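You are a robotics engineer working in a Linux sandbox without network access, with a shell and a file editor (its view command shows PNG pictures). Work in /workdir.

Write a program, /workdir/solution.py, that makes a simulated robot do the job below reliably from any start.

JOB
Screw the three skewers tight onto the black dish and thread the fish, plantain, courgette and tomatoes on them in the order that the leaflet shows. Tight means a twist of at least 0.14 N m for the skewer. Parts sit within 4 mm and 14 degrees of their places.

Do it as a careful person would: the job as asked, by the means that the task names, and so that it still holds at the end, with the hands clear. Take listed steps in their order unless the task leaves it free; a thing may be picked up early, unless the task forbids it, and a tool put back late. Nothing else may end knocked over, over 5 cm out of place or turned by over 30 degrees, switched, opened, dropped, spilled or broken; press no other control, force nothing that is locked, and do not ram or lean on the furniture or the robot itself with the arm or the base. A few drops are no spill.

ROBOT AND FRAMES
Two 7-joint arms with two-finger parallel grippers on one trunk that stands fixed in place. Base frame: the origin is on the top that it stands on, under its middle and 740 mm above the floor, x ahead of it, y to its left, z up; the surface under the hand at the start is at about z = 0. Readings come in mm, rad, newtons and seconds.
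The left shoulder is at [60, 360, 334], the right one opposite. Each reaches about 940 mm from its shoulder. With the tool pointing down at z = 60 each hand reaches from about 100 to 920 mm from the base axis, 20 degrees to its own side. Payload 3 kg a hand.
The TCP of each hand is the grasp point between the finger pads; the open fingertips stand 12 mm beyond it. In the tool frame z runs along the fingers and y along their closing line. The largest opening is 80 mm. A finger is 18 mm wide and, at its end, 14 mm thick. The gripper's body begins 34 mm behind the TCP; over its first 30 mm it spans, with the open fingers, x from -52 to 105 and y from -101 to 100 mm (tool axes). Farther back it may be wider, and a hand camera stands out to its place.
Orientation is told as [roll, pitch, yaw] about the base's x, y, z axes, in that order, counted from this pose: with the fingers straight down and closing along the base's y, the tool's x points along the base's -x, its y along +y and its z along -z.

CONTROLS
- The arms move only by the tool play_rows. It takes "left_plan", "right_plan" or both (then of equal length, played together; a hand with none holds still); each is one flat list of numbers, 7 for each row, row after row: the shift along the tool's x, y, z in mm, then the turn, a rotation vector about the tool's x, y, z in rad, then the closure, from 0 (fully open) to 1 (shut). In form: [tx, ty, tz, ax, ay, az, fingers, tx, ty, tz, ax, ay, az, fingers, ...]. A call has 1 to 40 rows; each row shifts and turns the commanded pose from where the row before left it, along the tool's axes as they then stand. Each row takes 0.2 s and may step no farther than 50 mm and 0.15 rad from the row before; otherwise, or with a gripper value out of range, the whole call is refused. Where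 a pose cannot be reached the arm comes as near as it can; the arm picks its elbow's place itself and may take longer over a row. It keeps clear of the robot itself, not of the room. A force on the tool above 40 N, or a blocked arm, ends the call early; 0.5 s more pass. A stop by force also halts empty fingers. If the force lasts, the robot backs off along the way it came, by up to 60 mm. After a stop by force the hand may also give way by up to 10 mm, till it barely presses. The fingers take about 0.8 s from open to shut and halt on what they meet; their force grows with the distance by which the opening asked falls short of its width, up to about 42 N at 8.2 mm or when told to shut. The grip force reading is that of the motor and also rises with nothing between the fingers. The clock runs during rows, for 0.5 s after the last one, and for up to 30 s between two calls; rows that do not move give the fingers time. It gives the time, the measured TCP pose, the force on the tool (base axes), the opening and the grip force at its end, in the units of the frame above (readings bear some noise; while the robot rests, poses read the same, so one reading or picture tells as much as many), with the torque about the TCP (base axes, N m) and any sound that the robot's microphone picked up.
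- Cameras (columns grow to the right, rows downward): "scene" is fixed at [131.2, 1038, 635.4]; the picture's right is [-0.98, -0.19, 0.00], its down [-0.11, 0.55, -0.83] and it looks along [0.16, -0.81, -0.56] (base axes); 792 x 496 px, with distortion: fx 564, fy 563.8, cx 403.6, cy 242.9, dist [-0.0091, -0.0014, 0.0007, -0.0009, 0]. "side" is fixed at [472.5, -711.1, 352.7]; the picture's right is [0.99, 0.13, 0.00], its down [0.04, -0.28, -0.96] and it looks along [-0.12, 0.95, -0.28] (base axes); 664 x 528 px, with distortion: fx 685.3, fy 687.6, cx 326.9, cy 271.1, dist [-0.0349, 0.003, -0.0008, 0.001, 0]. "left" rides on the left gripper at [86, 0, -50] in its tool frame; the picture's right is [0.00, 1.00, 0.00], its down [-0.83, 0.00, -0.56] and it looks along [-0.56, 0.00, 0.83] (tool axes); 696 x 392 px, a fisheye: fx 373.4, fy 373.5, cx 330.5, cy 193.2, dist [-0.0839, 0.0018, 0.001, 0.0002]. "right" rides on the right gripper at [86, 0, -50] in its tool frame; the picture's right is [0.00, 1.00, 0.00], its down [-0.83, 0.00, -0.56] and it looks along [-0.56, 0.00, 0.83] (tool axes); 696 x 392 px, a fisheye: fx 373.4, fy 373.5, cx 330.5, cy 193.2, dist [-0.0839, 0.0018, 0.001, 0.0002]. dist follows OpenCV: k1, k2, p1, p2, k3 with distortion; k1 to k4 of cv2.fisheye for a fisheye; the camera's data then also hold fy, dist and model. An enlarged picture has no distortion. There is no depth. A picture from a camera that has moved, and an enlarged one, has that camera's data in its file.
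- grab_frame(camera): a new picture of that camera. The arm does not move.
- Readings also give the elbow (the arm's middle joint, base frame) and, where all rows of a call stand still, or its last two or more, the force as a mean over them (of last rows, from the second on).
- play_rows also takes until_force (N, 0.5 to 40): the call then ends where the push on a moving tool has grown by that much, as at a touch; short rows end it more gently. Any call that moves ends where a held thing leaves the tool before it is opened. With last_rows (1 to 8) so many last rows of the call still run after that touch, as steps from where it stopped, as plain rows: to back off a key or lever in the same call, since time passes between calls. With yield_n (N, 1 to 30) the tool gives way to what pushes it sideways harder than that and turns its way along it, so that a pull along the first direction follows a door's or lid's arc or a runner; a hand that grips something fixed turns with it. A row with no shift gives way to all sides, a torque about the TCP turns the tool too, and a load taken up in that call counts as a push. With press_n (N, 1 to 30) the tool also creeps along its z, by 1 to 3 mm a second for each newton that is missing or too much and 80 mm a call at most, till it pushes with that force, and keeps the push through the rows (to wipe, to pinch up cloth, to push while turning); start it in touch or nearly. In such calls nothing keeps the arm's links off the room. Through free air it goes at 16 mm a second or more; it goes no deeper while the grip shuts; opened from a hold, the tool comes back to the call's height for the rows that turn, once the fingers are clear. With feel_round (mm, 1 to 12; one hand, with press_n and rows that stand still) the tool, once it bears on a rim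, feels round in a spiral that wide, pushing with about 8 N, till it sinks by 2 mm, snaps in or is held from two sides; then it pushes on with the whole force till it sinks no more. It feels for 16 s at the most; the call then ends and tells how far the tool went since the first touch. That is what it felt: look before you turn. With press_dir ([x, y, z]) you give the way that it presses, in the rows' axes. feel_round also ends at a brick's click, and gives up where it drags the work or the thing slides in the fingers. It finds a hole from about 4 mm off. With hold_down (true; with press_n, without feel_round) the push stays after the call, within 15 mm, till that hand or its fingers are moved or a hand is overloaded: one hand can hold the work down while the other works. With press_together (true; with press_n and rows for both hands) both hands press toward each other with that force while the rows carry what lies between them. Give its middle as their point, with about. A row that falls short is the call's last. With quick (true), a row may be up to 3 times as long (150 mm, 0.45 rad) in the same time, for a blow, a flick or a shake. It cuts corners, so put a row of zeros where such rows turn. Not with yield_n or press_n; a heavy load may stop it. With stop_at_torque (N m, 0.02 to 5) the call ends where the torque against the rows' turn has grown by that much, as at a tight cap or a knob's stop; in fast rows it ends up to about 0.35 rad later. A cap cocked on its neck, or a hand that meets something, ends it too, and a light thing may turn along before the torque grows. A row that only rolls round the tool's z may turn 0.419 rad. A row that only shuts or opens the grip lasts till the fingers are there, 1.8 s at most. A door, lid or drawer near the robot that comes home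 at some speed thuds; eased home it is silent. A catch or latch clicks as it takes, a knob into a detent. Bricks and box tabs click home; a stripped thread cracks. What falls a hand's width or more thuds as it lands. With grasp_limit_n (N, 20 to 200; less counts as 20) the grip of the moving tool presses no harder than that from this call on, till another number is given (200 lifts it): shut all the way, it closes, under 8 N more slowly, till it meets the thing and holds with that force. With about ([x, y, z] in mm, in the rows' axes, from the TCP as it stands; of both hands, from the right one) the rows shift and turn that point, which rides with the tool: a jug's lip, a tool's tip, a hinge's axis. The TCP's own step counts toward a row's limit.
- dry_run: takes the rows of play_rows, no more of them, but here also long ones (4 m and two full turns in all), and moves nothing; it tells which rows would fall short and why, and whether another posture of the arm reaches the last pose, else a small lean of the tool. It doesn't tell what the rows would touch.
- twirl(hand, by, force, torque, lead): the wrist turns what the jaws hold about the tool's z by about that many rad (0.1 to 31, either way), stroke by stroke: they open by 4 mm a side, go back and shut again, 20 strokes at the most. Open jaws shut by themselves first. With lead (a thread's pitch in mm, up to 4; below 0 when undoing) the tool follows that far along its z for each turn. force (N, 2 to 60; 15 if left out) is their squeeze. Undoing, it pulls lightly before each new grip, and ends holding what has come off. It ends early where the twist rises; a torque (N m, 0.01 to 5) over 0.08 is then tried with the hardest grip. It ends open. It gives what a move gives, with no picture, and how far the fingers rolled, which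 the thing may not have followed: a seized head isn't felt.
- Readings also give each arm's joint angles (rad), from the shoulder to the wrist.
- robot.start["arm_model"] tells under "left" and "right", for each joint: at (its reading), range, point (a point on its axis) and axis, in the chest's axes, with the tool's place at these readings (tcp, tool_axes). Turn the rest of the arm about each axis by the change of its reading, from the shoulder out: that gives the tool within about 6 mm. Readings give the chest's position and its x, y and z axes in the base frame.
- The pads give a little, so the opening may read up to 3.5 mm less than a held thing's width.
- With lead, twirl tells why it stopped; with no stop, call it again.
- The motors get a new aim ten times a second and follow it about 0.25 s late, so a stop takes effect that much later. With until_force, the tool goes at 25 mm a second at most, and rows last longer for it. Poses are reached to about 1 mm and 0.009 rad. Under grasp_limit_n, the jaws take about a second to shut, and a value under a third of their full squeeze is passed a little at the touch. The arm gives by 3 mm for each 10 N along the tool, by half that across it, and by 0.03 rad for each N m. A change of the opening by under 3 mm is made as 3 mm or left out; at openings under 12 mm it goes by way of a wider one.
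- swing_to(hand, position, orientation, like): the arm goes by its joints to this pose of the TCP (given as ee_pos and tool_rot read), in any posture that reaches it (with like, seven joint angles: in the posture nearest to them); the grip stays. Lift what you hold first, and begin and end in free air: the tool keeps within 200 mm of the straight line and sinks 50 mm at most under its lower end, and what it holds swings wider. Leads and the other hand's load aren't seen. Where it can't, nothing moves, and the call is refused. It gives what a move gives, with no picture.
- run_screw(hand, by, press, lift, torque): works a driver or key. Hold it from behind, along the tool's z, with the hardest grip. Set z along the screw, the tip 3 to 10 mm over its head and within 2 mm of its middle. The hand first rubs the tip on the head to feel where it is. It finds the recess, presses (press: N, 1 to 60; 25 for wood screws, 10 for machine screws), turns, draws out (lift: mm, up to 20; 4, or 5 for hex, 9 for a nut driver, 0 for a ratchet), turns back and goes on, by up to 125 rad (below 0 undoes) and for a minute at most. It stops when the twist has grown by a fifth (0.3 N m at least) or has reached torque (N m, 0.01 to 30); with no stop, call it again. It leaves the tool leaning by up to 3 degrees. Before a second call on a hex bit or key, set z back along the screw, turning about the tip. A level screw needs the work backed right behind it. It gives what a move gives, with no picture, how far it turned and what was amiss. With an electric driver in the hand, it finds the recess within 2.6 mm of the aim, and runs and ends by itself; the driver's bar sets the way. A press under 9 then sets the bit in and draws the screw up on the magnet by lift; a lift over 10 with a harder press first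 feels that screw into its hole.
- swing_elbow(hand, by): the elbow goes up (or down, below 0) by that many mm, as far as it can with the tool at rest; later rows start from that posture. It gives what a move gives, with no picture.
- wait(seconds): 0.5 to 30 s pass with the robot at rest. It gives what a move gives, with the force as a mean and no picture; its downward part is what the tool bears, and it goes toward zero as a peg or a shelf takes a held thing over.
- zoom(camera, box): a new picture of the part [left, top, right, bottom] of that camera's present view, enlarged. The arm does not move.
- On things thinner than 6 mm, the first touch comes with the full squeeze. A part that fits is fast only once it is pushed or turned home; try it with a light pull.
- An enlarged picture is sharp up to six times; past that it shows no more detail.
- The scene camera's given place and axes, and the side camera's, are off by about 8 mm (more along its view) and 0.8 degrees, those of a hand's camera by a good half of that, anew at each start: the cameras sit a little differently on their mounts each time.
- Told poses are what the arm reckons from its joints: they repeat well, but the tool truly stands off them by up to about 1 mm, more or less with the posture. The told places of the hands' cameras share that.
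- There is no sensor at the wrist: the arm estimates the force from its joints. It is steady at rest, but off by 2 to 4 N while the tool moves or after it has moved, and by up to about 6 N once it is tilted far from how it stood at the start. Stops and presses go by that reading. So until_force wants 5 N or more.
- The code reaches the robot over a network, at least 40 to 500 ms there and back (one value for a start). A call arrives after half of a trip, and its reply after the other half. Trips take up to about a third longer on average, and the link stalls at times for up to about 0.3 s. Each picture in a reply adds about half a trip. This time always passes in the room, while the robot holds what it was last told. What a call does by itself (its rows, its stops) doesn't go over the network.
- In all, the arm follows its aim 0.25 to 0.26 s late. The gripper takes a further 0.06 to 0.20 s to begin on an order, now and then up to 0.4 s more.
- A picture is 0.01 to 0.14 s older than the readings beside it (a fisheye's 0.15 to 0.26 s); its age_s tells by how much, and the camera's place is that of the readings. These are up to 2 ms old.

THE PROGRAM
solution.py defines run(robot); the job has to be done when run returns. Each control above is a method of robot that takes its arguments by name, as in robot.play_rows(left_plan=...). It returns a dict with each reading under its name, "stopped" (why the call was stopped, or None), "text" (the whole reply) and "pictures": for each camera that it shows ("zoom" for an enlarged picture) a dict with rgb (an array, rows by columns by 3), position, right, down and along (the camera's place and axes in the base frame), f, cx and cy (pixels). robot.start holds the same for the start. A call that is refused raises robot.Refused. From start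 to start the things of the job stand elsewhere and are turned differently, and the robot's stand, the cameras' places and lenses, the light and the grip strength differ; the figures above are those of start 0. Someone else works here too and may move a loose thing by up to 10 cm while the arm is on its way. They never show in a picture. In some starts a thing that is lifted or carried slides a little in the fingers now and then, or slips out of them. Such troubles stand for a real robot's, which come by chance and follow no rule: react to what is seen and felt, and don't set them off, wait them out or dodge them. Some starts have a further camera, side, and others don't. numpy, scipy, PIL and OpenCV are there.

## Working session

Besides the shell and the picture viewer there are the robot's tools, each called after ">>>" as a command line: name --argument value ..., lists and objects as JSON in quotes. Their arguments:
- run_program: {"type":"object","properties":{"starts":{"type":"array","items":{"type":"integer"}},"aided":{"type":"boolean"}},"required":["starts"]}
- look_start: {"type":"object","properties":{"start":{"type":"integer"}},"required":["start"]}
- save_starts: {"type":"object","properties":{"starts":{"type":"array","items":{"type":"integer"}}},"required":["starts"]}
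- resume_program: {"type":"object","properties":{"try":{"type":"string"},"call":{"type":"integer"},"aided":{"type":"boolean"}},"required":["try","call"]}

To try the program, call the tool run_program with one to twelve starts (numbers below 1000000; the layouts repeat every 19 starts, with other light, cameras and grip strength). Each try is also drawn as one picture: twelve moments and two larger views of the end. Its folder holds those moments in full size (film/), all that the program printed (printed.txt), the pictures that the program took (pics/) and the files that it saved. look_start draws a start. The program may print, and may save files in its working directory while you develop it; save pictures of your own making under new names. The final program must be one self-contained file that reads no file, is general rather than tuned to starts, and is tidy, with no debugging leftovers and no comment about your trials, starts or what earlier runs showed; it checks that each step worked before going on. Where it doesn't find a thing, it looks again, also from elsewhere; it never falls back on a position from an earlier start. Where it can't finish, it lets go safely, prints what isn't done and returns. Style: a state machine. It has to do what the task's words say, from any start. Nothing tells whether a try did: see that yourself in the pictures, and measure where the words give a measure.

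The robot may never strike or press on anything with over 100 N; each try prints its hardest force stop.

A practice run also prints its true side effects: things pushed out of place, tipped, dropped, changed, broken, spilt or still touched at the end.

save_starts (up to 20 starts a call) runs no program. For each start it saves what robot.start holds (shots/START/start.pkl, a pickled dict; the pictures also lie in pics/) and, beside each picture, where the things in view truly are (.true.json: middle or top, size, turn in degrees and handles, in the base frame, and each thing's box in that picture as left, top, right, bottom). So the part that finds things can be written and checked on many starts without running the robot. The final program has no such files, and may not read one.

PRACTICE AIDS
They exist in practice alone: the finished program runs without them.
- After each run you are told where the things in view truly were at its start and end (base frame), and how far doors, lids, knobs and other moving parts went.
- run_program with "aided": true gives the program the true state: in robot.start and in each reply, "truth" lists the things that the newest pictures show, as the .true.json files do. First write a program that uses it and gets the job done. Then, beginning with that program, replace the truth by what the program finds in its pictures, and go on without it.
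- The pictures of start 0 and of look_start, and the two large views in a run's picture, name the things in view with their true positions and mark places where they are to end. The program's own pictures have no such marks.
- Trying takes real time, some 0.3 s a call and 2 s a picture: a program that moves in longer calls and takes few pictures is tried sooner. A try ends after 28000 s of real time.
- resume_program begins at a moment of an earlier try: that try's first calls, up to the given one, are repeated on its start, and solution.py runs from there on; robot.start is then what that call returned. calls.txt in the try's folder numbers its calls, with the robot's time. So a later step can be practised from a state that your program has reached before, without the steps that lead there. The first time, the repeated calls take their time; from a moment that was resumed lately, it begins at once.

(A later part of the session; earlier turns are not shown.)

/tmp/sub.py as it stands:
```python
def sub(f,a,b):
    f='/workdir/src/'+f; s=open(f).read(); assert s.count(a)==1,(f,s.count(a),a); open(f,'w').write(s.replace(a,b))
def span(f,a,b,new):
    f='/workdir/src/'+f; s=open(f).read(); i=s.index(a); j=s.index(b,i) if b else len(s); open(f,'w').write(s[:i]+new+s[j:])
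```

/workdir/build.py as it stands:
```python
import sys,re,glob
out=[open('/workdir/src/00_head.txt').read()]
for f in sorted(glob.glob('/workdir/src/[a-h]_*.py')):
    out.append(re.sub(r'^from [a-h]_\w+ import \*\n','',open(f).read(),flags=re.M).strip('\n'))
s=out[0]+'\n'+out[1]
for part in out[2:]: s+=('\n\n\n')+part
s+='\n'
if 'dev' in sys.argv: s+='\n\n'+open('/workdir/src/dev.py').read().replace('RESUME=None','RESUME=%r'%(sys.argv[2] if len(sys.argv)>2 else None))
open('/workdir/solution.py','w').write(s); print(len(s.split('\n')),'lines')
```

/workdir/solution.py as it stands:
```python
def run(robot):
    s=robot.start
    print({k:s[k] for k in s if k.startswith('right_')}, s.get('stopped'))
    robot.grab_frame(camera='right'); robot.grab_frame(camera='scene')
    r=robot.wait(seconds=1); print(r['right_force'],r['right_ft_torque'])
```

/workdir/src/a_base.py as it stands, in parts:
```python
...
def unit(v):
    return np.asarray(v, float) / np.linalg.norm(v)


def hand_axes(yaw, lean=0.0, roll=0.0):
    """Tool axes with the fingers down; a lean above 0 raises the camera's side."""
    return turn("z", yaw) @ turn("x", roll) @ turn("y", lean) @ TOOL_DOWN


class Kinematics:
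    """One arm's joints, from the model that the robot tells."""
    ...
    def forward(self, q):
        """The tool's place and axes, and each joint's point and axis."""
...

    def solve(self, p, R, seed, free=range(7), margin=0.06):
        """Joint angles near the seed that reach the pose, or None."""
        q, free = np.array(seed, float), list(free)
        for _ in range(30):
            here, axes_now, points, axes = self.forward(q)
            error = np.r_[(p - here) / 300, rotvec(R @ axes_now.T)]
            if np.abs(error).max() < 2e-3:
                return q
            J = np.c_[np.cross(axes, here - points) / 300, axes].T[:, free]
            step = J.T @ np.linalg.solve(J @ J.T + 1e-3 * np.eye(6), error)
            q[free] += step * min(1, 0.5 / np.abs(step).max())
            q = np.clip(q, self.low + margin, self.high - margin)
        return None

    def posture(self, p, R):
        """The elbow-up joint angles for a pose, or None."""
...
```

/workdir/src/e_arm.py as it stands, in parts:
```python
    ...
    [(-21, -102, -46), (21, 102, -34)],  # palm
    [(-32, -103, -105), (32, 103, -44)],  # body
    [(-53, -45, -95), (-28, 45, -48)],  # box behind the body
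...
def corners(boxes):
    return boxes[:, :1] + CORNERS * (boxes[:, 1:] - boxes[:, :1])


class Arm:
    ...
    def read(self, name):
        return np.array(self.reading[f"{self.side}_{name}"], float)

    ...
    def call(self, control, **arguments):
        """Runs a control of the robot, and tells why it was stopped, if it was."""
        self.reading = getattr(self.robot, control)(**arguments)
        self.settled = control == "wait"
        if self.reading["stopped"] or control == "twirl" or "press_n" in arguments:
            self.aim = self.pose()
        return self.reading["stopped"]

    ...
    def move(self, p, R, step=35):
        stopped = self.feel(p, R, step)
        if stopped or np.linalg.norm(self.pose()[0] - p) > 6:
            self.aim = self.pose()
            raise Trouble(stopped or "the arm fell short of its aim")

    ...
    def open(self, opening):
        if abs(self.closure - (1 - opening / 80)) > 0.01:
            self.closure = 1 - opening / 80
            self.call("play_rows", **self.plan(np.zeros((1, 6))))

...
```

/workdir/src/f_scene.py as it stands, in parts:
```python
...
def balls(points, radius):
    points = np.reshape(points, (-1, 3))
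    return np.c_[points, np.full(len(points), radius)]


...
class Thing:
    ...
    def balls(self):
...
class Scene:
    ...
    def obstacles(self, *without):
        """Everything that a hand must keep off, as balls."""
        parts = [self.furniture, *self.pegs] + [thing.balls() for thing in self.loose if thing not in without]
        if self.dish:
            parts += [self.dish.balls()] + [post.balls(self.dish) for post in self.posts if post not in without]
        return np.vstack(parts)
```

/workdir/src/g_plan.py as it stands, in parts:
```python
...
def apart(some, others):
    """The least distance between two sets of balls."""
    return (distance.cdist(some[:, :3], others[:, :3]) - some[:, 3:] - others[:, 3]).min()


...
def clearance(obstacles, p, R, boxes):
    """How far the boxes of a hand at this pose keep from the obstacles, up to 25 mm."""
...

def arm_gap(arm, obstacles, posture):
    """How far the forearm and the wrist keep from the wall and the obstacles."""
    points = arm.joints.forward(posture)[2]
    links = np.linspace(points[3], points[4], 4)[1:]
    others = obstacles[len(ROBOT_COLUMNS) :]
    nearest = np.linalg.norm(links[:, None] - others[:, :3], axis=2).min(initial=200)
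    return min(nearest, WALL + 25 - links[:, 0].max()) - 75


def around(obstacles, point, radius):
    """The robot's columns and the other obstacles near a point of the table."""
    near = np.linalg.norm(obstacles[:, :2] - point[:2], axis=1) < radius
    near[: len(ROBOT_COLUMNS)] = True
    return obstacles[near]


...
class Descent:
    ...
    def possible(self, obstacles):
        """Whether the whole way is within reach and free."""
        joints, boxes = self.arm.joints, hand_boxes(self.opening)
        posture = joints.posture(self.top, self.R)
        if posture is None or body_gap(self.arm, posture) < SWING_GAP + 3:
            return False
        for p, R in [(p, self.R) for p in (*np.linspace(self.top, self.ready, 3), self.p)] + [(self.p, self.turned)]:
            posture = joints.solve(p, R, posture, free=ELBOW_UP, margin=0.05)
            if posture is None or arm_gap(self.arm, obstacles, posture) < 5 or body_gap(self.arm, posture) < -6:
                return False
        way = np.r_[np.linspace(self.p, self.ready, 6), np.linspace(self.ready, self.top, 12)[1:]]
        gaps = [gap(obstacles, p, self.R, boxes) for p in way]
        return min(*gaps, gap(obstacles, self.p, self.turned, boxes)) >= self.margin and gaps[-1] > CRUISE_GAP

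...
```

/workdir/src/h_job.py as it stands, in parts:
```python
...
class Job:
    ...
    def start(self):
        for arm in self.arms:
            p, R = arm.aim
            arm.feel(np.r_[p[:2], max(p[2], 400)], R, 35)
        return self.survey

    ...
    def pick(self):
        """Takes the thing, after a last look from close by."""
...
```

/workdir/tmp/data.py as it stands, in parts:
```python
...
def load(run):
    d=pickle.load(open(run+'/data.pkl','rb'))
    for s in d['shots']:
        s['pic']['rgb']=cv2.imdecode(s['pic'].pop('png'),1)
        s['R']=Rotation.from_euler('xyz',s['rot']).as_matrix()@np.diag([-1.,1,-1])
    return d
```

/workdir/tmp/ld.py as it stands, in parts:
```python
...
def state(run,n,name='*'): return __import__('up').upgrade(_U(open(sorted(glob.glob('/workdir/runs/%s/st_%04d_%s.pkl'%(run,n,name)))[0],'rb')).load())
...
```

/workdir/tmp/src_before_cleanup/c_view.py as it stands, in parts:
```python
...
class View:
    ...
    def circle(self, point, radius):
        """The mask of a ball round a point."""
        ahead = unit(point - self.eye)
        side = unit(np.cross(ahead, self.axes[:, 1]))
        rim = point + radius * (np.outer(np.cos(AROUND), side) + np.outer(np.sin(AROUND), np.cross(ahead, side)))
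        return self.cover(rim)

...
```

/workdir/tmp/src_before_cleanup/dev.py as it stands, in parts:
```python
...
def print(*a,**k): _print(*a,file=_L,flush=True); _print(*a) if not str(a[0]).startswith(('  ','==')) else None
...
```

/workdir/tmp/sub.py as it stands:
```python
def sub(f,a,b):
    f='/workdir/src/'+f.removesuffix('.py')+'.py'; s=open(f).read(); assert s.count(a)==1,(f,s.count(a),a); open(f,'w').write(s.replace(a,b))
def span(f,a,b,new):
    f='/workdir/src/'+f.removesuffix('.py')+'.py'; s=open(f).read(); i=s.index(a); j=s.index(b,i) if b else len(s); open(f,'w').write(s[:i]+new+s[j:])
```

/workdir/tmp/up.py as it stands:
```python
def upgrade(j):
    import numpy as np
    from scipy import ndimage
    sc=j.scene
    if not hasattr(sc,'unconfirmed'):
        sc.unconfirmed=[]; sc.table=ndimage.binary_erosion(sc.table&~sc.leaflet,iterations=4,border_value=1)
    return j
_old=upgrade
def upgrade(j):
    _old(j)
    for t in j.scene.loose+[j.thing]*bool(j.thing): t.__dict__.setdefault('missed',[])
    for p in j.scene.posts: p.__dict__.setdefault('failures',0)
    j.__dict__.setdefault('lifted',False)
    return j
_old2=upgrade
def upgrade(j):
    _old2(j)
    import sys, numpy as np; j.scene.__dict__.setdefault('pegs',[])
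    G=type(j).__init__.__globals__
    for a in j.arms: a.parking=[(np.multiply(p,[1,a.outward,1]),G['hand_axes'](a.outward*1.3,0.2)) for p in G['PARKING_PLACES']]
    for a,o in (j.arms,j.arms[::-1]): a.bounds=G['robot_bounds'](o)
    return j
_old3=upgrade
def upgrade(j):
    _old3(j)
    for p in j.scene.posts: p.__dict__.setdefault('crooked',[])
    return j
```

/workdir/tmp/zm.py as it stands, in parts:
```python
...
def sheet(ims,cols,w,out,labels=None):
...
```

View /workdir/runs/059_start102/film.png

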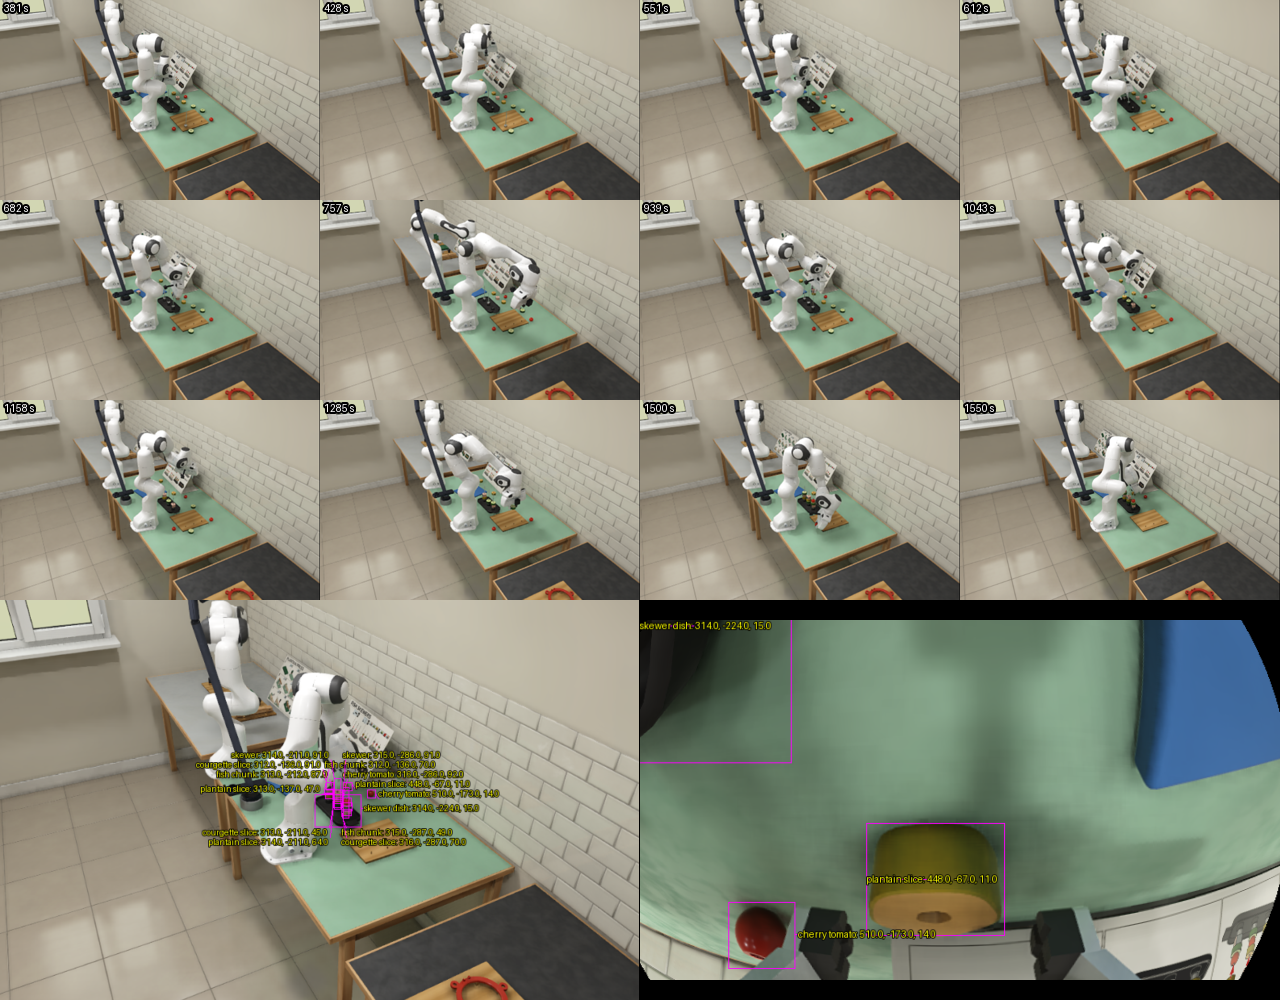

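```bash
cd /workdir/tmp && export OMP_NUM_THREADS=1; grep -n -B3 -A3 "forearm on something" ../runs/*/log.txt | cut -c9-230; python - <<'E'
from ld import *
import json
j=state('057_start102',0,'start'); K=j.arms[1].joints
# pseudo-inverse descent from the top posture
q=np.array([0.789, 0.447, -0.209, 2.443, -0.904, 0.089, 1.592]); p,R=K.forward(q)[:2]
ready=p-27*R[:,2]; top=np.r_[ready[:2],235]; x=K.posture(top,R); print('top',x)
for w in np.r_[np.linspace(top,ready,30),np.linspace(ready,p,6)]: x=K.solve(w,R,x)
print('pinv',x,'real',q)
# draw on start pictures
st=pickle.load(open('/workdir/shots/0/start.pkl','rb')); ims=[]
for cam in('scene','side'):
    P=st['pictures'][cam]; im=cv2.resize(P['rgb'],None,fx=2,fy=2,interpolation=cv2.INTER_CUBIC); A=np.column_stack([P[k] for k in('right','down','along')])
    def px(x): l=(np.reshape(x,(-1,3))-P['position'])@A; return (l[:,:2]/l[:,2:]*P['f']+[P['cx'],P['cy']])*2,l[:,2]
    for side in('left','right'):
        K=Kinematics(st['arm_model'][side],np.array(st['chest position'])); p,R,pts,ax=K.forward(np.array(st[side+'_joint angles']))
        B=np.r_[balls([pts[5]+d*ax[5] for d in(0,40,80)],54),balls([pts[5]+80*ax[5]-d*ax[4] for d in(70,130,190)],40)]
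        for b in B:
            u,z=px(b[:3]); cv2.circle(im,tuple(np.int32(u[0])),int(2*b[3]*P['f']/z[0]),(255,0,255),1)
        for bx in corners(np.array(HAND_BOXES,float)): cv2.polylines(im,[cv2.convexHull(np.int32(px(bx@R.T+p)[0]))],True,(0,255,255),1)
    ims.append(im)
sheet(ims,1,1400,'/workdir/tmp/a.png')
E
```

```text
045_start64/log.txt-391-== #787 t=1288 cpu=48 pick right ('plantain', array([448., -67.,  11.]), 2)
045_start64/log.txt-392-   descent right [448. -67.  17.] yaw -13 lean -15 roll 0 (array([1.6, 0. , 5.8]), array([-0.26, -0.  , -0.97]))
045_start64/log.txt-393-   pick plantain [448.9 -68.3  10.5] d [ 0.4 -1.2  0. ] tilt 0 yaw 17 q 0.85 || err [ 0.9 -0.3 -0.5] tilt 0 yaw -128.0
045_start64/log.txt:394:   #794 play_rows {'until_force': 8} [444.4, -65.9, 31.3] F [-0.6, -1.3, -2.1] Tz 0.15 op 54.0 0.0 stopped in row 9 (right hand): the arm was blocked (forearm on something outside); the commanded po
045_start64/log.txt-395-== #794 t=1301 cpu=50 miss right ('plantain', array([449., -68.,  11.]), 2)
045_start64/log.txt-396-pick: the fingers did not get the plantain
045_start64/log.txt-397-   #795 play_rows {} [437.1, -64.3, 59.5] F [0.8, -0.2, -1.8] Tz -0.03 op 54.0 0.2  the right forearm leant on something, up to 12 N | hardest press of base, trunk or arm so far: 38 N | stops so far

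055_start53/log.txt-250-   no descent
055_start53/log.txt-251-== #539 t=1076 cpu=40 set_down left ('fish', array([313., 331.,  25.]), 0)
055_start53/log.txt-252-   descent left [476. -48.  23.] yaw -165 lean 30 roll -0 (array([-4.9, -0. ,  8.7]), array([ 0.5 ,  0.  , -0.87]))
055_start53/log.txt:253:   #543 play_rows {'until_force': 6} [476.3, -50.1, 46.0] F [-0.5, -1.0, -0.4] Tz 0.14 op 41.4 1.5 stopped in row 16 (left hand): the arm was blocked (forearm on something outside); the commanded po
055_start53/log.txt-254-   #544 play_rows {} [476.2, -50.6, 46.1] F [-0.2, -0.6, -0.2] Tz 0.08 op 65.4 0.1  the left forearm leant on something, up to 16 N | hardest press of base, trunk or arm so far: 37 N | stops so far:
055_start53/log.txt-255-   #545 play_rows {} [476.0, -50.0, 67.2] F [-0.3, -0.4, -1.1] Tz 0.08 op 65.4 0.0  the left forearm leant on something, up to 15 N | hardest press of base, trunk or arm so far: 37 N | stops so far:
055_start53/log.txt-256-   #546 play_rows {} [476.7, -50.2, 234.7] F [-0.5, -0.6, -0.7] Tz 0.01 op 65.4 0.1  hardest press of base, trunk or arm so far: 37 N | stops so far: 1
top [ 0.69 -0.13  0.    2.55 -0.34  0.55  1.05]
pinv [ 0.8   0.45 -0.22  2.45 -0.89  0.08  1.58] real [ 0.79  0.45 -0.21  2.44 -0.9   0.09  1.59]
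```

View /workdir/tmp/a.png

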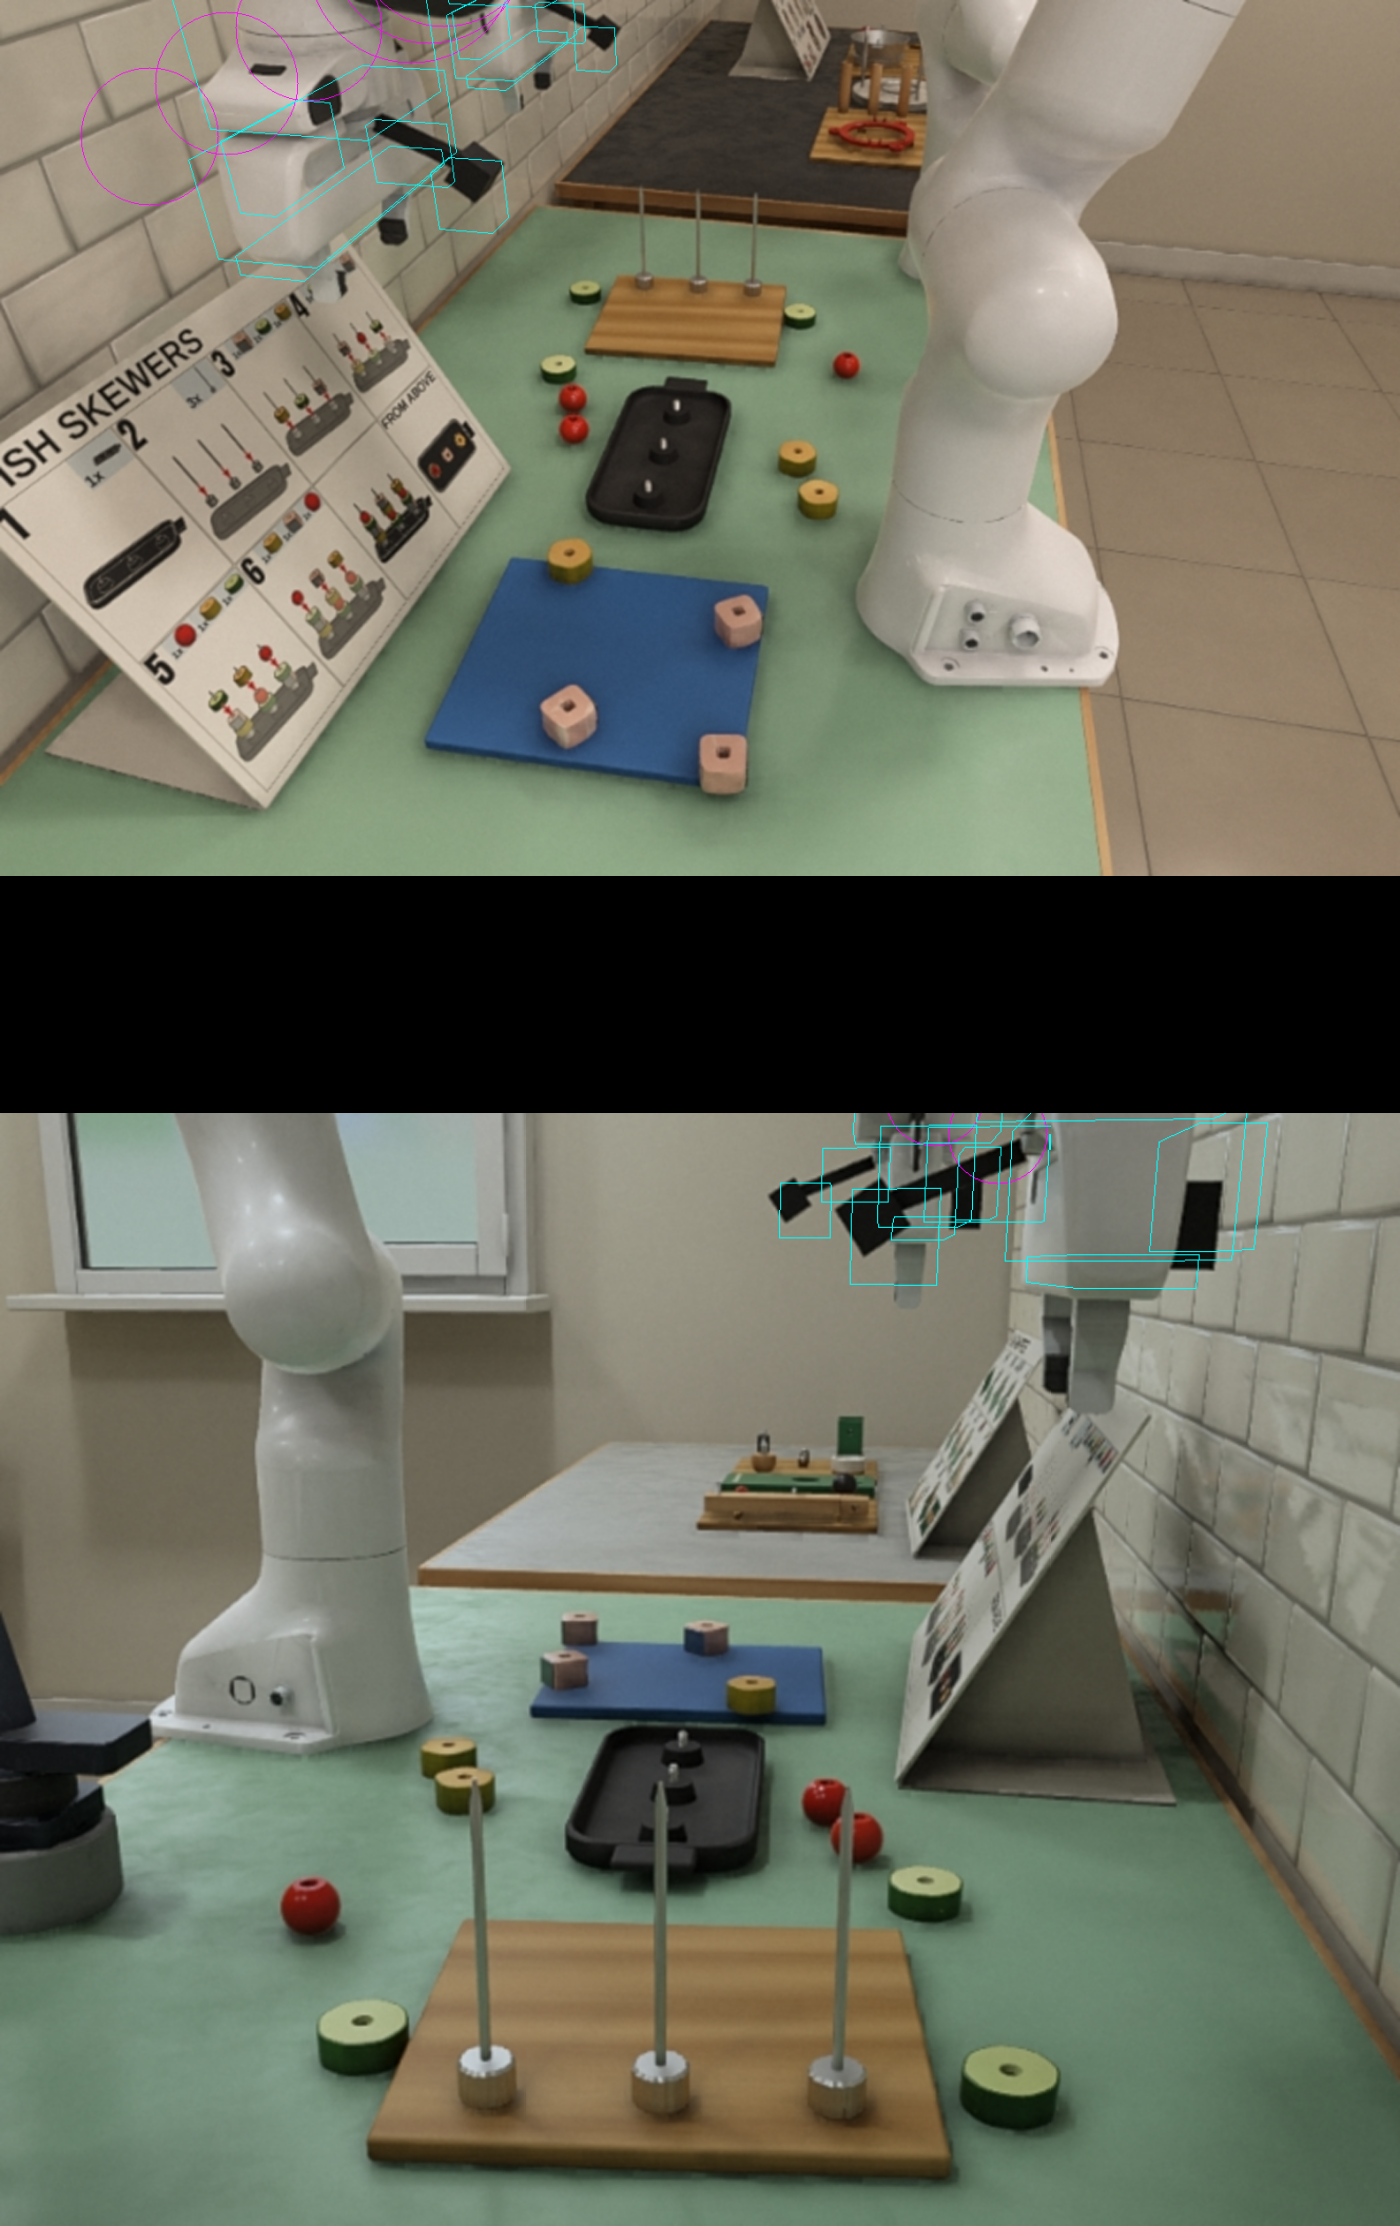

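```bash
cd /workdir && grep -H "leant\|hardest" runs/*/log.txt | sed 's/play_rows.*op [0-9.]* [0-9.]* //; s/swing_to.*op [0-9.]* [0-9.]* //; s/wait.*op [0-9.]* [0-9.]* //' | awk -F: '{ if (c[$1]++<1) print }' | cut -c6-220
```

```text
026_start21/log.txt:   #22 stopped in row 5 (left hand): the force on the tool passed its limit at 53 N (the readings are from after the  stops so far: 1, the hardest at 53 N
041_start46/log.txt:   #1010 stopped (right hand): the force on the tool passed its limit at 61 N (the readings are from after the stop); t stops so far: 4, the hardest at 61 N
045_start64/log.txt:   #794 stopped in row 9 (right hand): the arm was blocked (forearm on something outside); the commanded pose is now t the right forearm leant on something, up to 40 N | hardest press of base, tr
055_start53/log.txt:   #543 stopped in row 16 (left hand): the arm was blocked (forearm on something outside); the commanded pose is now t the left forearm leant on something, up to 47 N | hardest press of base, tru
```

```bash
cd /workdir && python build.py >/dev/null && cat >> solution.py <<'E'


def run(robot):
    import pickle
    job=Job(robot); job.start(); out=[]
    for arm in job.arms:
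        job.use(arm)
        print(arm.side,arm.joints.forward(np.zeros(7))[3].round(1).tolist())
        for p,yaw,lean in (((330,130*arm.outward,60.),0,0.),((330,130*arm.outward,120.),1.5,0.5)):
            p=np.array(p); R=hand_axes(yaw,lean)
            if job.go(np.r_[p[:2],235],R):
                arm.move(np.r_[p[:2],max(p[2],110)],R); arm.call('wait',seconds=0.5)
                for cam in('scene','side'): out.append((arm.side,arm.joints,arm.read('joint angles'),robot.grab_frame(camera=cam)['pictures'][cam]))
    pickle.dump([(s,K.forward(q),P) for s,K,q,P in out],open('wrist.pkl','wb'))
E
```

```text
(no output)
```

>>> run_program --starts '[0]' --aided true

```text
start 0: the program crashed; ended at 23 s after 12 calls; force stops 1, the hardest at 84 N; side effects: grill skewer0 is still touched; picture: runs/060_start0/film.png
truly, at the start (base frame, mm): skewer dish middle [351.0, 189.0, 15.0], turned -87.0 degrees; plantain slice middle [210.0, 182.0, 11.0], turned -20.0 degrees; fish chunk middle [332.0, 566.0, 25.0], turned -36.0 degrees; courgette slice middle [547.0, -142.0, 9.0], turned 56.0 degrees; cherry tomato middle [177.0, -16.0, 14.0], turned -35.0 degrees; courgette slice middle [250.0, -138.0, 9.0], turned 88.0 degrees; cherry tomato middle [476.0, 126.0, 14.0], turned -15.0 degrees; plantain slice middle [180.0, 246.0, 11.0], turned 16.0 degrees; fish chunk middle [225.0, 442.0, 25.0], turned -53.0 degrees; fish chunk middle [210.0, 583.0, 25.0], turned -78.0 degrees; courgette slice middle [516.0, 60.0, 9.0], turned 60.0 degrees; cherry tomato middle [455.0, 185.0, 14.0], turned 117.0 degrees; plantain slice middle [388.0, 398.0, 23.0], turned -11.0 degrees; skewer middle [321.0, -184.0, 85.0], turned -85.0 degrees; skewer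 middle [396.0, -178.0, 85.0], turned -85.0 degrees; skewer middle [471.0, -172.0, 85.0], turned -85.0 degrees
truly, at the end (base frame, mm): skewer dish middle [351.0, 189.0, 15.0], turned -87.0 degrees; plantain slice middle [210.0, 182.0, 11.0], turned -20.0 degrees; fish chunk middle [332.0, 566.0, 25.0], turned -36.0 degrees; courgette slice middle [547.0, -142.0, 9.0], turned 56.0 degrees; cherry tomato middle [177.0, -16.0, 14.0], turned -35.0 degrees; courgette slice middle [250.0, -138.0, 9.0], turned 88.0 degrees; cherry tomato middle [476.0, 126.0, 14.0], turned -15.0 degrees; plantain slice middle [180.0, 246.0, 11.0], turned 16.0 degrees; fish chunk middle [225.0, 442.0, 25.0], turned -53.0 degrees; fish chunk middle [210.0, 583.0, 25.0], turned -78.0 degrees; courgette slice middle [516.0, 60.0, 9.0], turned 60.0 degrees; cherry tomato middle [455.0, 185.0, 14.0], turned 117.0 degrees; plantain slice middle [388.0, 398.0, 23.0], turned -11.0 degrees; skewer middle [321.0, -184.0, 84.0], turned -85.0 degrees; skewer middle [396.0, -178.0, 85.0], turned -85.0 degrees; skewer middle [471.0, -172.0, 85.0], turned -85.0 degrees
left [[0.0, 0.0, -1.0], [-0.0, 1.0, 0.0], [-0.0, -0.0, -1.0], [-0.0, 1.0, 0.0], [-0.0, 0.0, -1.0], [-0.0, 1.0, 0.0], [-0.0, 0.0, -1.0]]
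right [[0.0, 0.0, 1.0], [0.0, 1.0, 0.0], [-0.0, 0.0, 1.0], [0.0, 1.0, -0.0], [-0.0, 0.0, 1.0], [0.0, 1.0, -0.0], [-0.0, 0.0, 1.0]]
Traceback (most recent call last):
  File "solution.py", line 2031, in run
    arm.move(np.r_[p[:2],max(p[2],110)],R); arm.call('wait',seconds=0.5)
    ~~~~~~~~^^^^^^^^^^^^^^^^^^^^^^^^^^^^^^
  File "solution.py", line 585, in move
    raise Trouble(stopped or "the arm fell short of its aim")
<run_path>.Trouble: stopped in row 4 (right hand): the force on the tool passed its limit at 84 N (the readings are from after the stop); the commanded pose is now the measured one
```

```bash
cd /workdir/tmp && export OMP_NUM_THREADS=1; ls ../runs/060_start0/pics | grep png; cat > wr.py <<'E'
from ld import *
import json
st=pickle.load(open('/workdir/shots/0/start.pkl','rb'))
KK={s:Kinematics(st['arm_model'][s],np.array(st['chest position'])) for s in('left','right')}
def drawn(f,side,q):
    P=json.load(open(f[:-3]+'json')); im=cv2.resize(cv2.imread(f)[...,::-1],None,fx=2,fy=2,interpolation=cv2.INTER_CUBIC); A=np.column_stack([P[k] for k in('right','down','along')])
    def px(x): l=(np.reshape(x,(-1,3))-P['position'])@A; return (l[:,:2]/l[:,2:]*P['f']+[P['cx'],P['cy']])*2,l[:,2]
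    p,R,pts,ax=KK[side].forward(q)
    up=unit(pts[2]*0+pts[3]-pts[4]); up=ax[4]*np.sign(ax[4]@up)
    B=np.r_[balls([pts[5]+d*ax[5] for d in(0,78)],54),balls([pts[5]+85*ax[5]+d*up for d in(90,180)],35),balls([pts[5]+d*up for d in(220,300)],60)]
    for b in B:
        u,z=px(b[:3]); cv2.circle(im,tuple(np.int32(u[0])),int(2*b[3]*P['f']/z[0]),(255,0,255),1)
    for bx in corners(np.array([HAND_BOXES[-1],[(-30,0,-155),(30,100,-105)]],float)): cv2.polylines(im,[cv2.convexHull(np.int32(px(bx@R.T+p)[0]))],True,(0,255,255),1)
    u=px(pts[5])[0][0].astype(int); x=np.clip(u[0]-350,0,im.shape[1]-700); y=np.clip(u[1]-300,0,im.shape[0]-700)
    return im[y:y+700,x:x+700]
ims=[]; F=sorted(f for f in glob.glob('/workdir/runs/060_start0/pics/*.png') if '/000_' not in f)
for i,(z,yaw,lean) in enumerate(((110,0,0),(120,1.5,0.5))):
    R=hand_axes(yaw,lean); K=KK['left']; q=K.posture(np.array([330,130,235.]),R)
    for h in np.linspace(235,z,20): q=K.solve(np.array([330,130,h]),R,q)
    ims+=[drawn(f,'left',q) for f in F[2*i:2*i+2]]
ims.append(drawn('/workdir/runs/059_start102/pics/1024_scene.png','right',np.array([0.789, 0.447, -0.209, 2.443, -0.904, 0.089, 1.592])))
sheet(ims,3,520,'/workdir/tmp/a.png')
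E
python wr.py
```

```text
000_left.png
000_right.png
000_scene.png
000_side.png
008_scene.png
009_side.pngTraceback (most recent call last):
  File "/workdir/tmp/wr.py", line 19, in <module>
    for h in np.linspace(235,z,20): q=K.solve(np.array([330,130,h]),R,q)
                                      ~~~~~~~^^^^^^^^^^^^^^^^^^^^^^^^^^^
  File "/workdir/src/a_base.py", line 68, in solve
    here, axes_now, points, axes = self.forward(q)
                                   ~~~~~~~~~~~~^^^
  File "/workdir/src/a_base.py", line 60, in forward
    R = R @ from_rotvec(self.axes[i] * (q[i] - self.at[i]))
                                        ~^^^
IndexError: too many indices for array: array is 0-dimensional, but 1 were indexed
```

```bash
cd /workdir/tmp && export OMP_NUM_THREADS=1; sed -i 's/((110,0,0),(120,1.5,0.5))/((110,0,0),)/' wr.py && python wr.py
```

```text
(no output)
```

View /workdir/tmp/a.png

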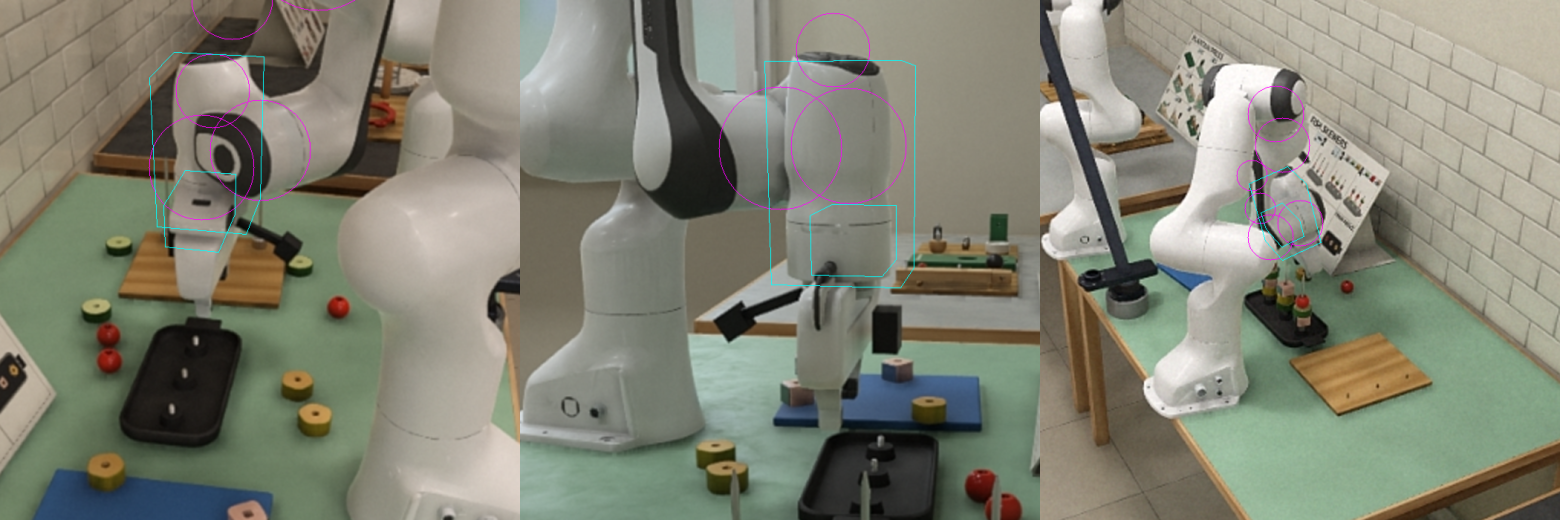

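```bash
cd /workdir/tmp && export OMP_NUM_THREADS=1; python - <<'E'
from sub import *
span('g_plan','def arm_gap(arm, obstacles, posture):','def around(','''def arm_gap(arm, obstacles, posture):
    """How far the forearm and the wrist keep from the wall and the obstacles."""
    _, _, points, axes = arm.joints.forward(posture)
    elbow, wrist = points[3], points[5]
    housing = wrist - 78 * arm.outward * axes[5]  # the forearm holds the wrist from one side
    links = np.r_[balls(np.linspace(elbow, wrist, 4)[1:], 75), balls(np.linspace(elbow, housing, 6)[2:], 62)]
    others = obstacles[len(ROBOT_COLUMNS) :]
    return min(apart(links, others) if len(others) else 200, WALL + 25 - (links[:, 0] + links[:, 3]).max())


''')
sub('g_plan','joints.solve(p, R, posture, free=ELBOW_UP, margin=0.05)','joints.solve(p, R, posture)')
sub('e_arm','[(-32, -103, -105), (32, 103, -44)],  # body','[(-32, -103, -155), (32, 103, -44)],  # body, and the knob above it')
E
cat > ag.py <<'E'
from ld import *
import re
rows=[]
for r in sorted(glob.glob('/workdir/runs/0[45]*')):
    try: L=open(r+'/log.txt').read().split('\n')
    except Exception: continue
    st=None
    for i,l in enumerate(L):
        m=re.match(r'== #(\d+) t=\d+ cpu=\d+ (\w+)',l)
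        if m: st=int(m[1]),m[2]
        m=re.match(r'\s+descent (\w+) \[(.*?)\] yaw (\S+) lean (\S+) roll (\S+)',l)
        if not m or st[1] not in('pick','set_down','tighten','straighten'): continue
        try: j=state(r.split('/')[-1],*st)
        except Exception as e: continue
        arm=j.arms[m[1]=='right']; p=np.array(m[2].split(),float); y,le,ro=np.radians([float(x) for x in m.groups()[2:]])
        R=hand_axes(y,np.arcsin(np.sin(le)/np.cos(ro)),ro); back=-45*R[:,2] if st[1]=='pick' and p[2]<80 else 45*UP
        top=np.r_[(p+back)[:2],235]; q=arm.joints.posture(top,R)
        if q is None: continue
        for w in(*np.linspace(top,p+back,3),p):
            q=arm.joints.solve(w,R,q) if q is not None else None
        if q is None: print('no ik',r[-11:],st); continue
        O=j.scene.obstacles(j.thing,*([j.post] if st[1] in('tighten','straighten') else []))
        knob=clearance(O[len(ROBOT_COLUMNS):],p,R,np.array([[(-32,-103,-155),(32,103,-105)]],float))
        rows.append((arm_gap(arm,O,q),knob,r[-11:],st,m[1],p,any('forearm' in x for x in L[i:i+4])))
print(len(rows))
for r in sorted(rows,key=lambda r:r[0])[:14]: print('%.0f knob %.0f'%r[:2],*r[2:])
print(np.sort([r[1] for r in rows])[:12].round())
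E
python ag.py
```

```text
no ik 041_start47 (780, 'pick')
no ik 054_start52 (741, 'pick')
no ik 57_start102 (72, 'pick')
410
-29 knob 10 055_start53 (539, 'set_down') left [476. -48.  23.] True
-21 knob 25 045_start64 (787, 'pick') right [448. -67.  17.] True
-10 knob 16 054_start49 (758, 'set_down') left [472.  36.  22.] False
-10 knob 25 045_start64 (471, 'pick') right [ 511. -172.   16.] False
-5 knob 25 041_start45 (452, 'pick') right [ 510. -172.   16.] False
-3 knob 25 045_start64 (537, 'pick') right [ 492. -330.   18.] False
-3 knob 25 041_start46 (335, 'pick') right [ 478. -206.   15.] False
-1 knob 19 044_start46 (737, 'set_down') left [512. -81.  26.] False
1 knob 25 055_start53 (442, 'pick') left [473.  34.  16.] False
2 knob 25 041_start47 (495, 'pick') left [444.   0.  16.] False
3 knob 25 041_start44 (718, 'pick') left [ 232. -214.   16.] False
3 knob 25 054_start57 (531, 'pick') left [477. 126.  16.] False
4 knob 25 045_start51 (802, 'pick') left [483. 152.  16.] False
5 knob 22 041_start43 (299, 'pick') right [474. -51.  17.] False
[ 4. 10. 10. 14. 16. 16. 16. 16. 19. 21. 21. 22.]
```

```bash
cd /workdir/tmp && export OMP_NUM_THREADS=1; cat plan.py; python - <<'E'
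from ld import *
import re
for run,n in(('041_start47',780),('054_start52',741),('057_start102',72)):
    j=state(run,n,'pick'); L=open('/workdir/runs/%s/log.txt'%run).read(); m=re.search(r'== #%d .*pick.*\n(?:.*\n)*?\s+descent (\w+) \[(.*?)\] yaw (\S+) lean (\S+) roll (\S+)'%n,L)
    arm=j.arms[m[1]=='right']; p=np.array(m[2].split(),float); y,le,ro=np.radians([float(x) for x in m.groups()[2:]]); R=hand_axes(y,le,ro)
    back=-45*R[:,2]; top=np.r_[(p+back)[:2],235]; q=arm.joints.posture(top,R); print(run,m.groups(),'\n',arm.joints.low,arm.joints.high,'\n',q)
    for w in(*np.linspace(top,p+back,3),p):
        a=arm.joints.solve(w,R,q,margin=-1); print(a,arm.joints.solve(w,R,q) is not None,arm.joints.solve(w,R,q,free=ELBOW_UP) is not None); q=a
E
```

```text
# offline planner check over saved scenes: python plan.py [layouts]
from ld import *
import time,os
from up import upgrade
from t2 import views as dviews
N={'fish':FISH,'plan':PLANTAIN,'cour':COURGETTE,'cher':TOMATO,'skew':SKEWER}
class Rb: pass
def from_data(r):
    d=dviews(r); n=int(r.split('start')[1]); rb=Rb(); rb.start=pickle.load(open('/workdir/shots/%d/start.pkl'%(n%19),'rb')); j=Job(rb); j.robot=None
    for a in j.arms: a.robot=None; a.reading={k:v for k,v in a.reading.items() if k!='pictures'}
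    def mk2(s):
        v=View(s['pic'],s['R'],s['mount'],s['T']); padded=finger_boxes(80)+[[-3],[3]]
        v.open=~np.any([v.cover(s['p']+b@s['R'].T) for b in corners(padded)],axis=0); return v
    V=[mk2(s) for s in d['shots'] if s['tag']=='survey']; sc=j.scene; sc.map_table(V); sc.dish=sc.find_dish(V)
    for t in d['truth']:
        if t['size'][0]>60: continue
        k=N[t['name'][:4]]; c=np.array(t['centre'],float); A=turn('z',np.radians(t['yaw']))
        S=[s for s in d['shots'] if s['kind']=='zoom' and s['tag']==t['name']+' %d %d'%tuple(t['centre'][:2])]
        if k is SKEWER: c[2]=30.5; A=np.eye(3)
        elif t['tilt']>3:
            G=[g for g in (Glimpse(mk2(s),k,c) for s in S) if g.found]
            if len(G)>1: c,A,_=resting_pose(G,c)
            else: print('no fit',t)
        sc.loose.append(Thing(k,c,A))
    return j
def get(n):
    f='/workdir/tmp/lay/%d.pkl'%n
    return upgrade(_U(open(f,'rb')).load()) if os.path.exists(f) else None
from ld import _U
class _P(pickle.Pickler):
    def persistent_id(s,o):
        if isinstance(o,Kind): return ('kind',o.name)
def check(n,j):
    sc=j.scene; out=[]; t0=time.time()
    def first(g): return next(iter(g),None)
    while True:
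        st=j.choose_offline()
        if st is None: break
        if st=='stuck': out.append('STUCK'); break
        th,post=j.thing,j.post; tag=''
        if th.axes is None: th.axes=np.eye(3); tag='?'
        for it in range(3):
            g=first(j.good_grasps())
            if g is None: tag+='X'; break
            j.arm=g.arm; d=first(j.to_post(g.arm,g.held))
            if d: break
            if post is None: tag+='^'
            d=first(j.to_stand(g.arm,g.held)); tag+="s" if d else "a"; d=d or first(j.to_table(g.arm,g.held)); A=d.R@g.held.axes; th.centre=d.p+d.R@g.held.centre
            if A[2,2]>0.7: A=from_rotvec(np.cross(A[:,2],UP)/max(1e-9,np.linalg.norm(np.cross(A[:,2],UP)))*np.arccos(min(1,A[2,2])))@A; th.centre[2]=th.kind.height/2 or 18.5
            th.axes=A
            if post is None: break
        else: tag+='X'
        out.append(th.kind.name[0]+j.arm.side[0].upper()+tag+(str(th.centre[:2].round()) if 'X' in tag else ''))
        if 'X' in tag: th.failures+=3; continue
        if post is None: continue
        sc.loose.remove(th)
        if th.kind is SKEWER: sc.pegs.append(balls([*th.centre[:2],19],4))
        if th.kind is SKEWER:
            post.has_skewer=post.screwed=post.tight=True
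            for w in (rod_grasps,nut_grasps):
                L=list(j.with_either_arm(lambda arm:w(arm,sc.dish,post),post)); out[-1]+='%d'%min(9,len(L)) if L else 'NONE'
        else: post.threaded+=1
    print(n,' '.join(out),'%.0fs'%(time.time()-t0),flush=True)
def choose_offline(s):
    s.use=lambda arm:setattr(s,'arm',arm); r=s.choose()
    return None if r==s.finish else 'stuck' if s.thing.failures>5 else 1
Job.choose_offline=choose_offline
if __name__=='__main__':
    os.makedirs('lay',exist_ok=True)
    if sys.argv[1]=='make':
        for r in sorted(glob.glob('/workdir/runs/01[45]_*')):
            os.chdir('/workdir'); r=r[9:]; _P(open('/workdir/tmp/lay/%d.pkl'%(int(r.split('start')[1])%19),'wb')).dump(from_data(r))
    else:
        for n in (range(19) if sys.argv[1]=='all' else map(int,sys.argv[1:])):
            j=get(n)
            if j: check(n,j)
041_start47 ('right', ' 294. -276.   28.', '-1', '15', '-0') 
 [-2.86 -1.73 -2.86  0.1  -2.86 -0.58 -3.65] [2.86 1.73 2.86 3.04 2.86 3.12 2.08] 
 [ 0.28 -0.65  0.    2.9   0.08  1.14  0.25]
[ 0.28 -0.65  0.    2.9   0.08  1.14  0.25] True True
[ 0.29 -0.4  -0.    2.99  0.11  0.81  0.23] False False
[ 0.33 -0.04 -0.01  2.98  0.19  0.46  0.15] False False
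[0.34 0.15 0.04 2.97 0.36 0.27 0.04] True True
054_start52 ('left', '328. 357.  16.', '55', '15', '-0') 
 [-2.86 -1.73 -2.86  0.1  -2.86 -0.58 -3.65] [2.86 1.73 2.86 3.04 2.86 3.12 2.08] 
 [-0.13 -0.64  0.    2.91  0.22  1.06  0.7 ]
[-0.13 -0.64  0.    2.91  0.22  1.06  0.7 ] True True
[-0.09 -0.37 -0.01  2.99  0.3   0.71  0.62] False False
[ 0.02  0.03 -0.03  2.95  0.61  0.38  0.35] True True
[0.03 0.24 0.07 2.88 0.96 0.26 0.09] True True
057_start102 ('right', ' 186. -299.   20.', '72', '45', '0') 
 [-2.86 -1.73 -2.86  0.1  -2.86 -0.58 -3.65] [2.86 1.73 2.86 3.04 2.86 3.12 2.08] 
 [ 0.91 -0.6   0.    2.91 -0.25  1.58 -0.26]
[ 0.91 -0.6   0.    2.91 -0.25  1.58 -0.26] True True
[ 0.89 -0.29 -0.01  2.98 -0.29  1.21 -0.17] False False
[ 0.86  0.13 -0.03  2.94 -0.4   0.85 -0.05] True True
[ 0.84  0.26 -0.1   2.97 -0.54  0.7   0.04] True True
```

```bash
cd /workdir/tmp && export OMP_NUM_THREADS=1; python - <<'E'
from sub import *
sub('a_base','free=range(7), margin=0.06):\n        """Joint angles near the seed that reach the pose, or None."""','free=range(7), margin=0.05):\n        """The joint angles that reach the pose with the least motion from the seed, or None."""')
E
(python plan.py 0 1 2 3 4 5 6 7 8 > p1.txt 2>&1 &) ; timeout 560 python plan.py 9 10 11 12 13 14 15 16 17 18 > p2.txt 2>&1; sleep 10; cat p1.txt p2.txt | cut -c1-230
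```

```text
0 sL99 sL95 sR99 cR fL pL tL cL fL tL cL pR pR tL fL 23s
1 sR99 sR99 sR91 pR cR fL fL tL cL pL tL cR tR fL pLs 18s
2 sR99 sR99 sR99 fR cR pR fRs tR cR pR tR cR tR fR pL 18s
3 sR99 sR99 sR97 pR cR fL cL fLs tR cR tR pLs fRs tR pL 23s
4 sR97 sR99 sR99 cR pRs fL tL cL fR tR pR cR tR pL fR 40s
5 sR99 sR99 sR99 pR cR fL tL fL cR tR cR pL pL fR tR 32s
6 sR99 sR99 sR95 pR cR fR fR tR cR pR tR cR fL tL pL 20s
7 pR^s sR99 sR99 sR97 fR pR cR fR tR cR cR pL tR fL tR pR 18s
8 sR99 sR99 sR99 pR cR fR tR cR fL pL tR cR pR fLs tRs 24s
9 sR99 sR99 sR99 pL cL fL tL fL cL pL cR tR tR pR fL 21s
10 sR99 sR99 sR99 cR pR fR fR tR cR cR tR pL fL pL tRs 15s
11 sR99 sR99 sR99 pR cR fL tL cL fL pL tL cR tR pL fLs 18s
12 sR99 sR99 sR99 pR cR fL tL fL cR tR pR cR tR pL fL 14s
13 fL^s sL99 sL95 sL99 fL cL pL cL tL fLs tL cL pLs tL fL pL 26s
14 sR99 sR99 sR99 pR cR fR tR fL cL pL tR cR tR fL pL 19s
15 sR99 sR99 sR99 pR cR fL tL cL fL?s tL cL pL tL fLs pL 27s
16 pL^s sR99 sR99 sR99 fR pR cR fR tR cR cR tR pR tL fL pL 31s
17 tR^s sR99 sR99 sR97 pR cR fR fR tR cR pR cR tR fL tL pR 23s
18 sL99 sR99 sR99 cR pR fLs tL cL fL pL cR tR tR pR fLs 18s
```

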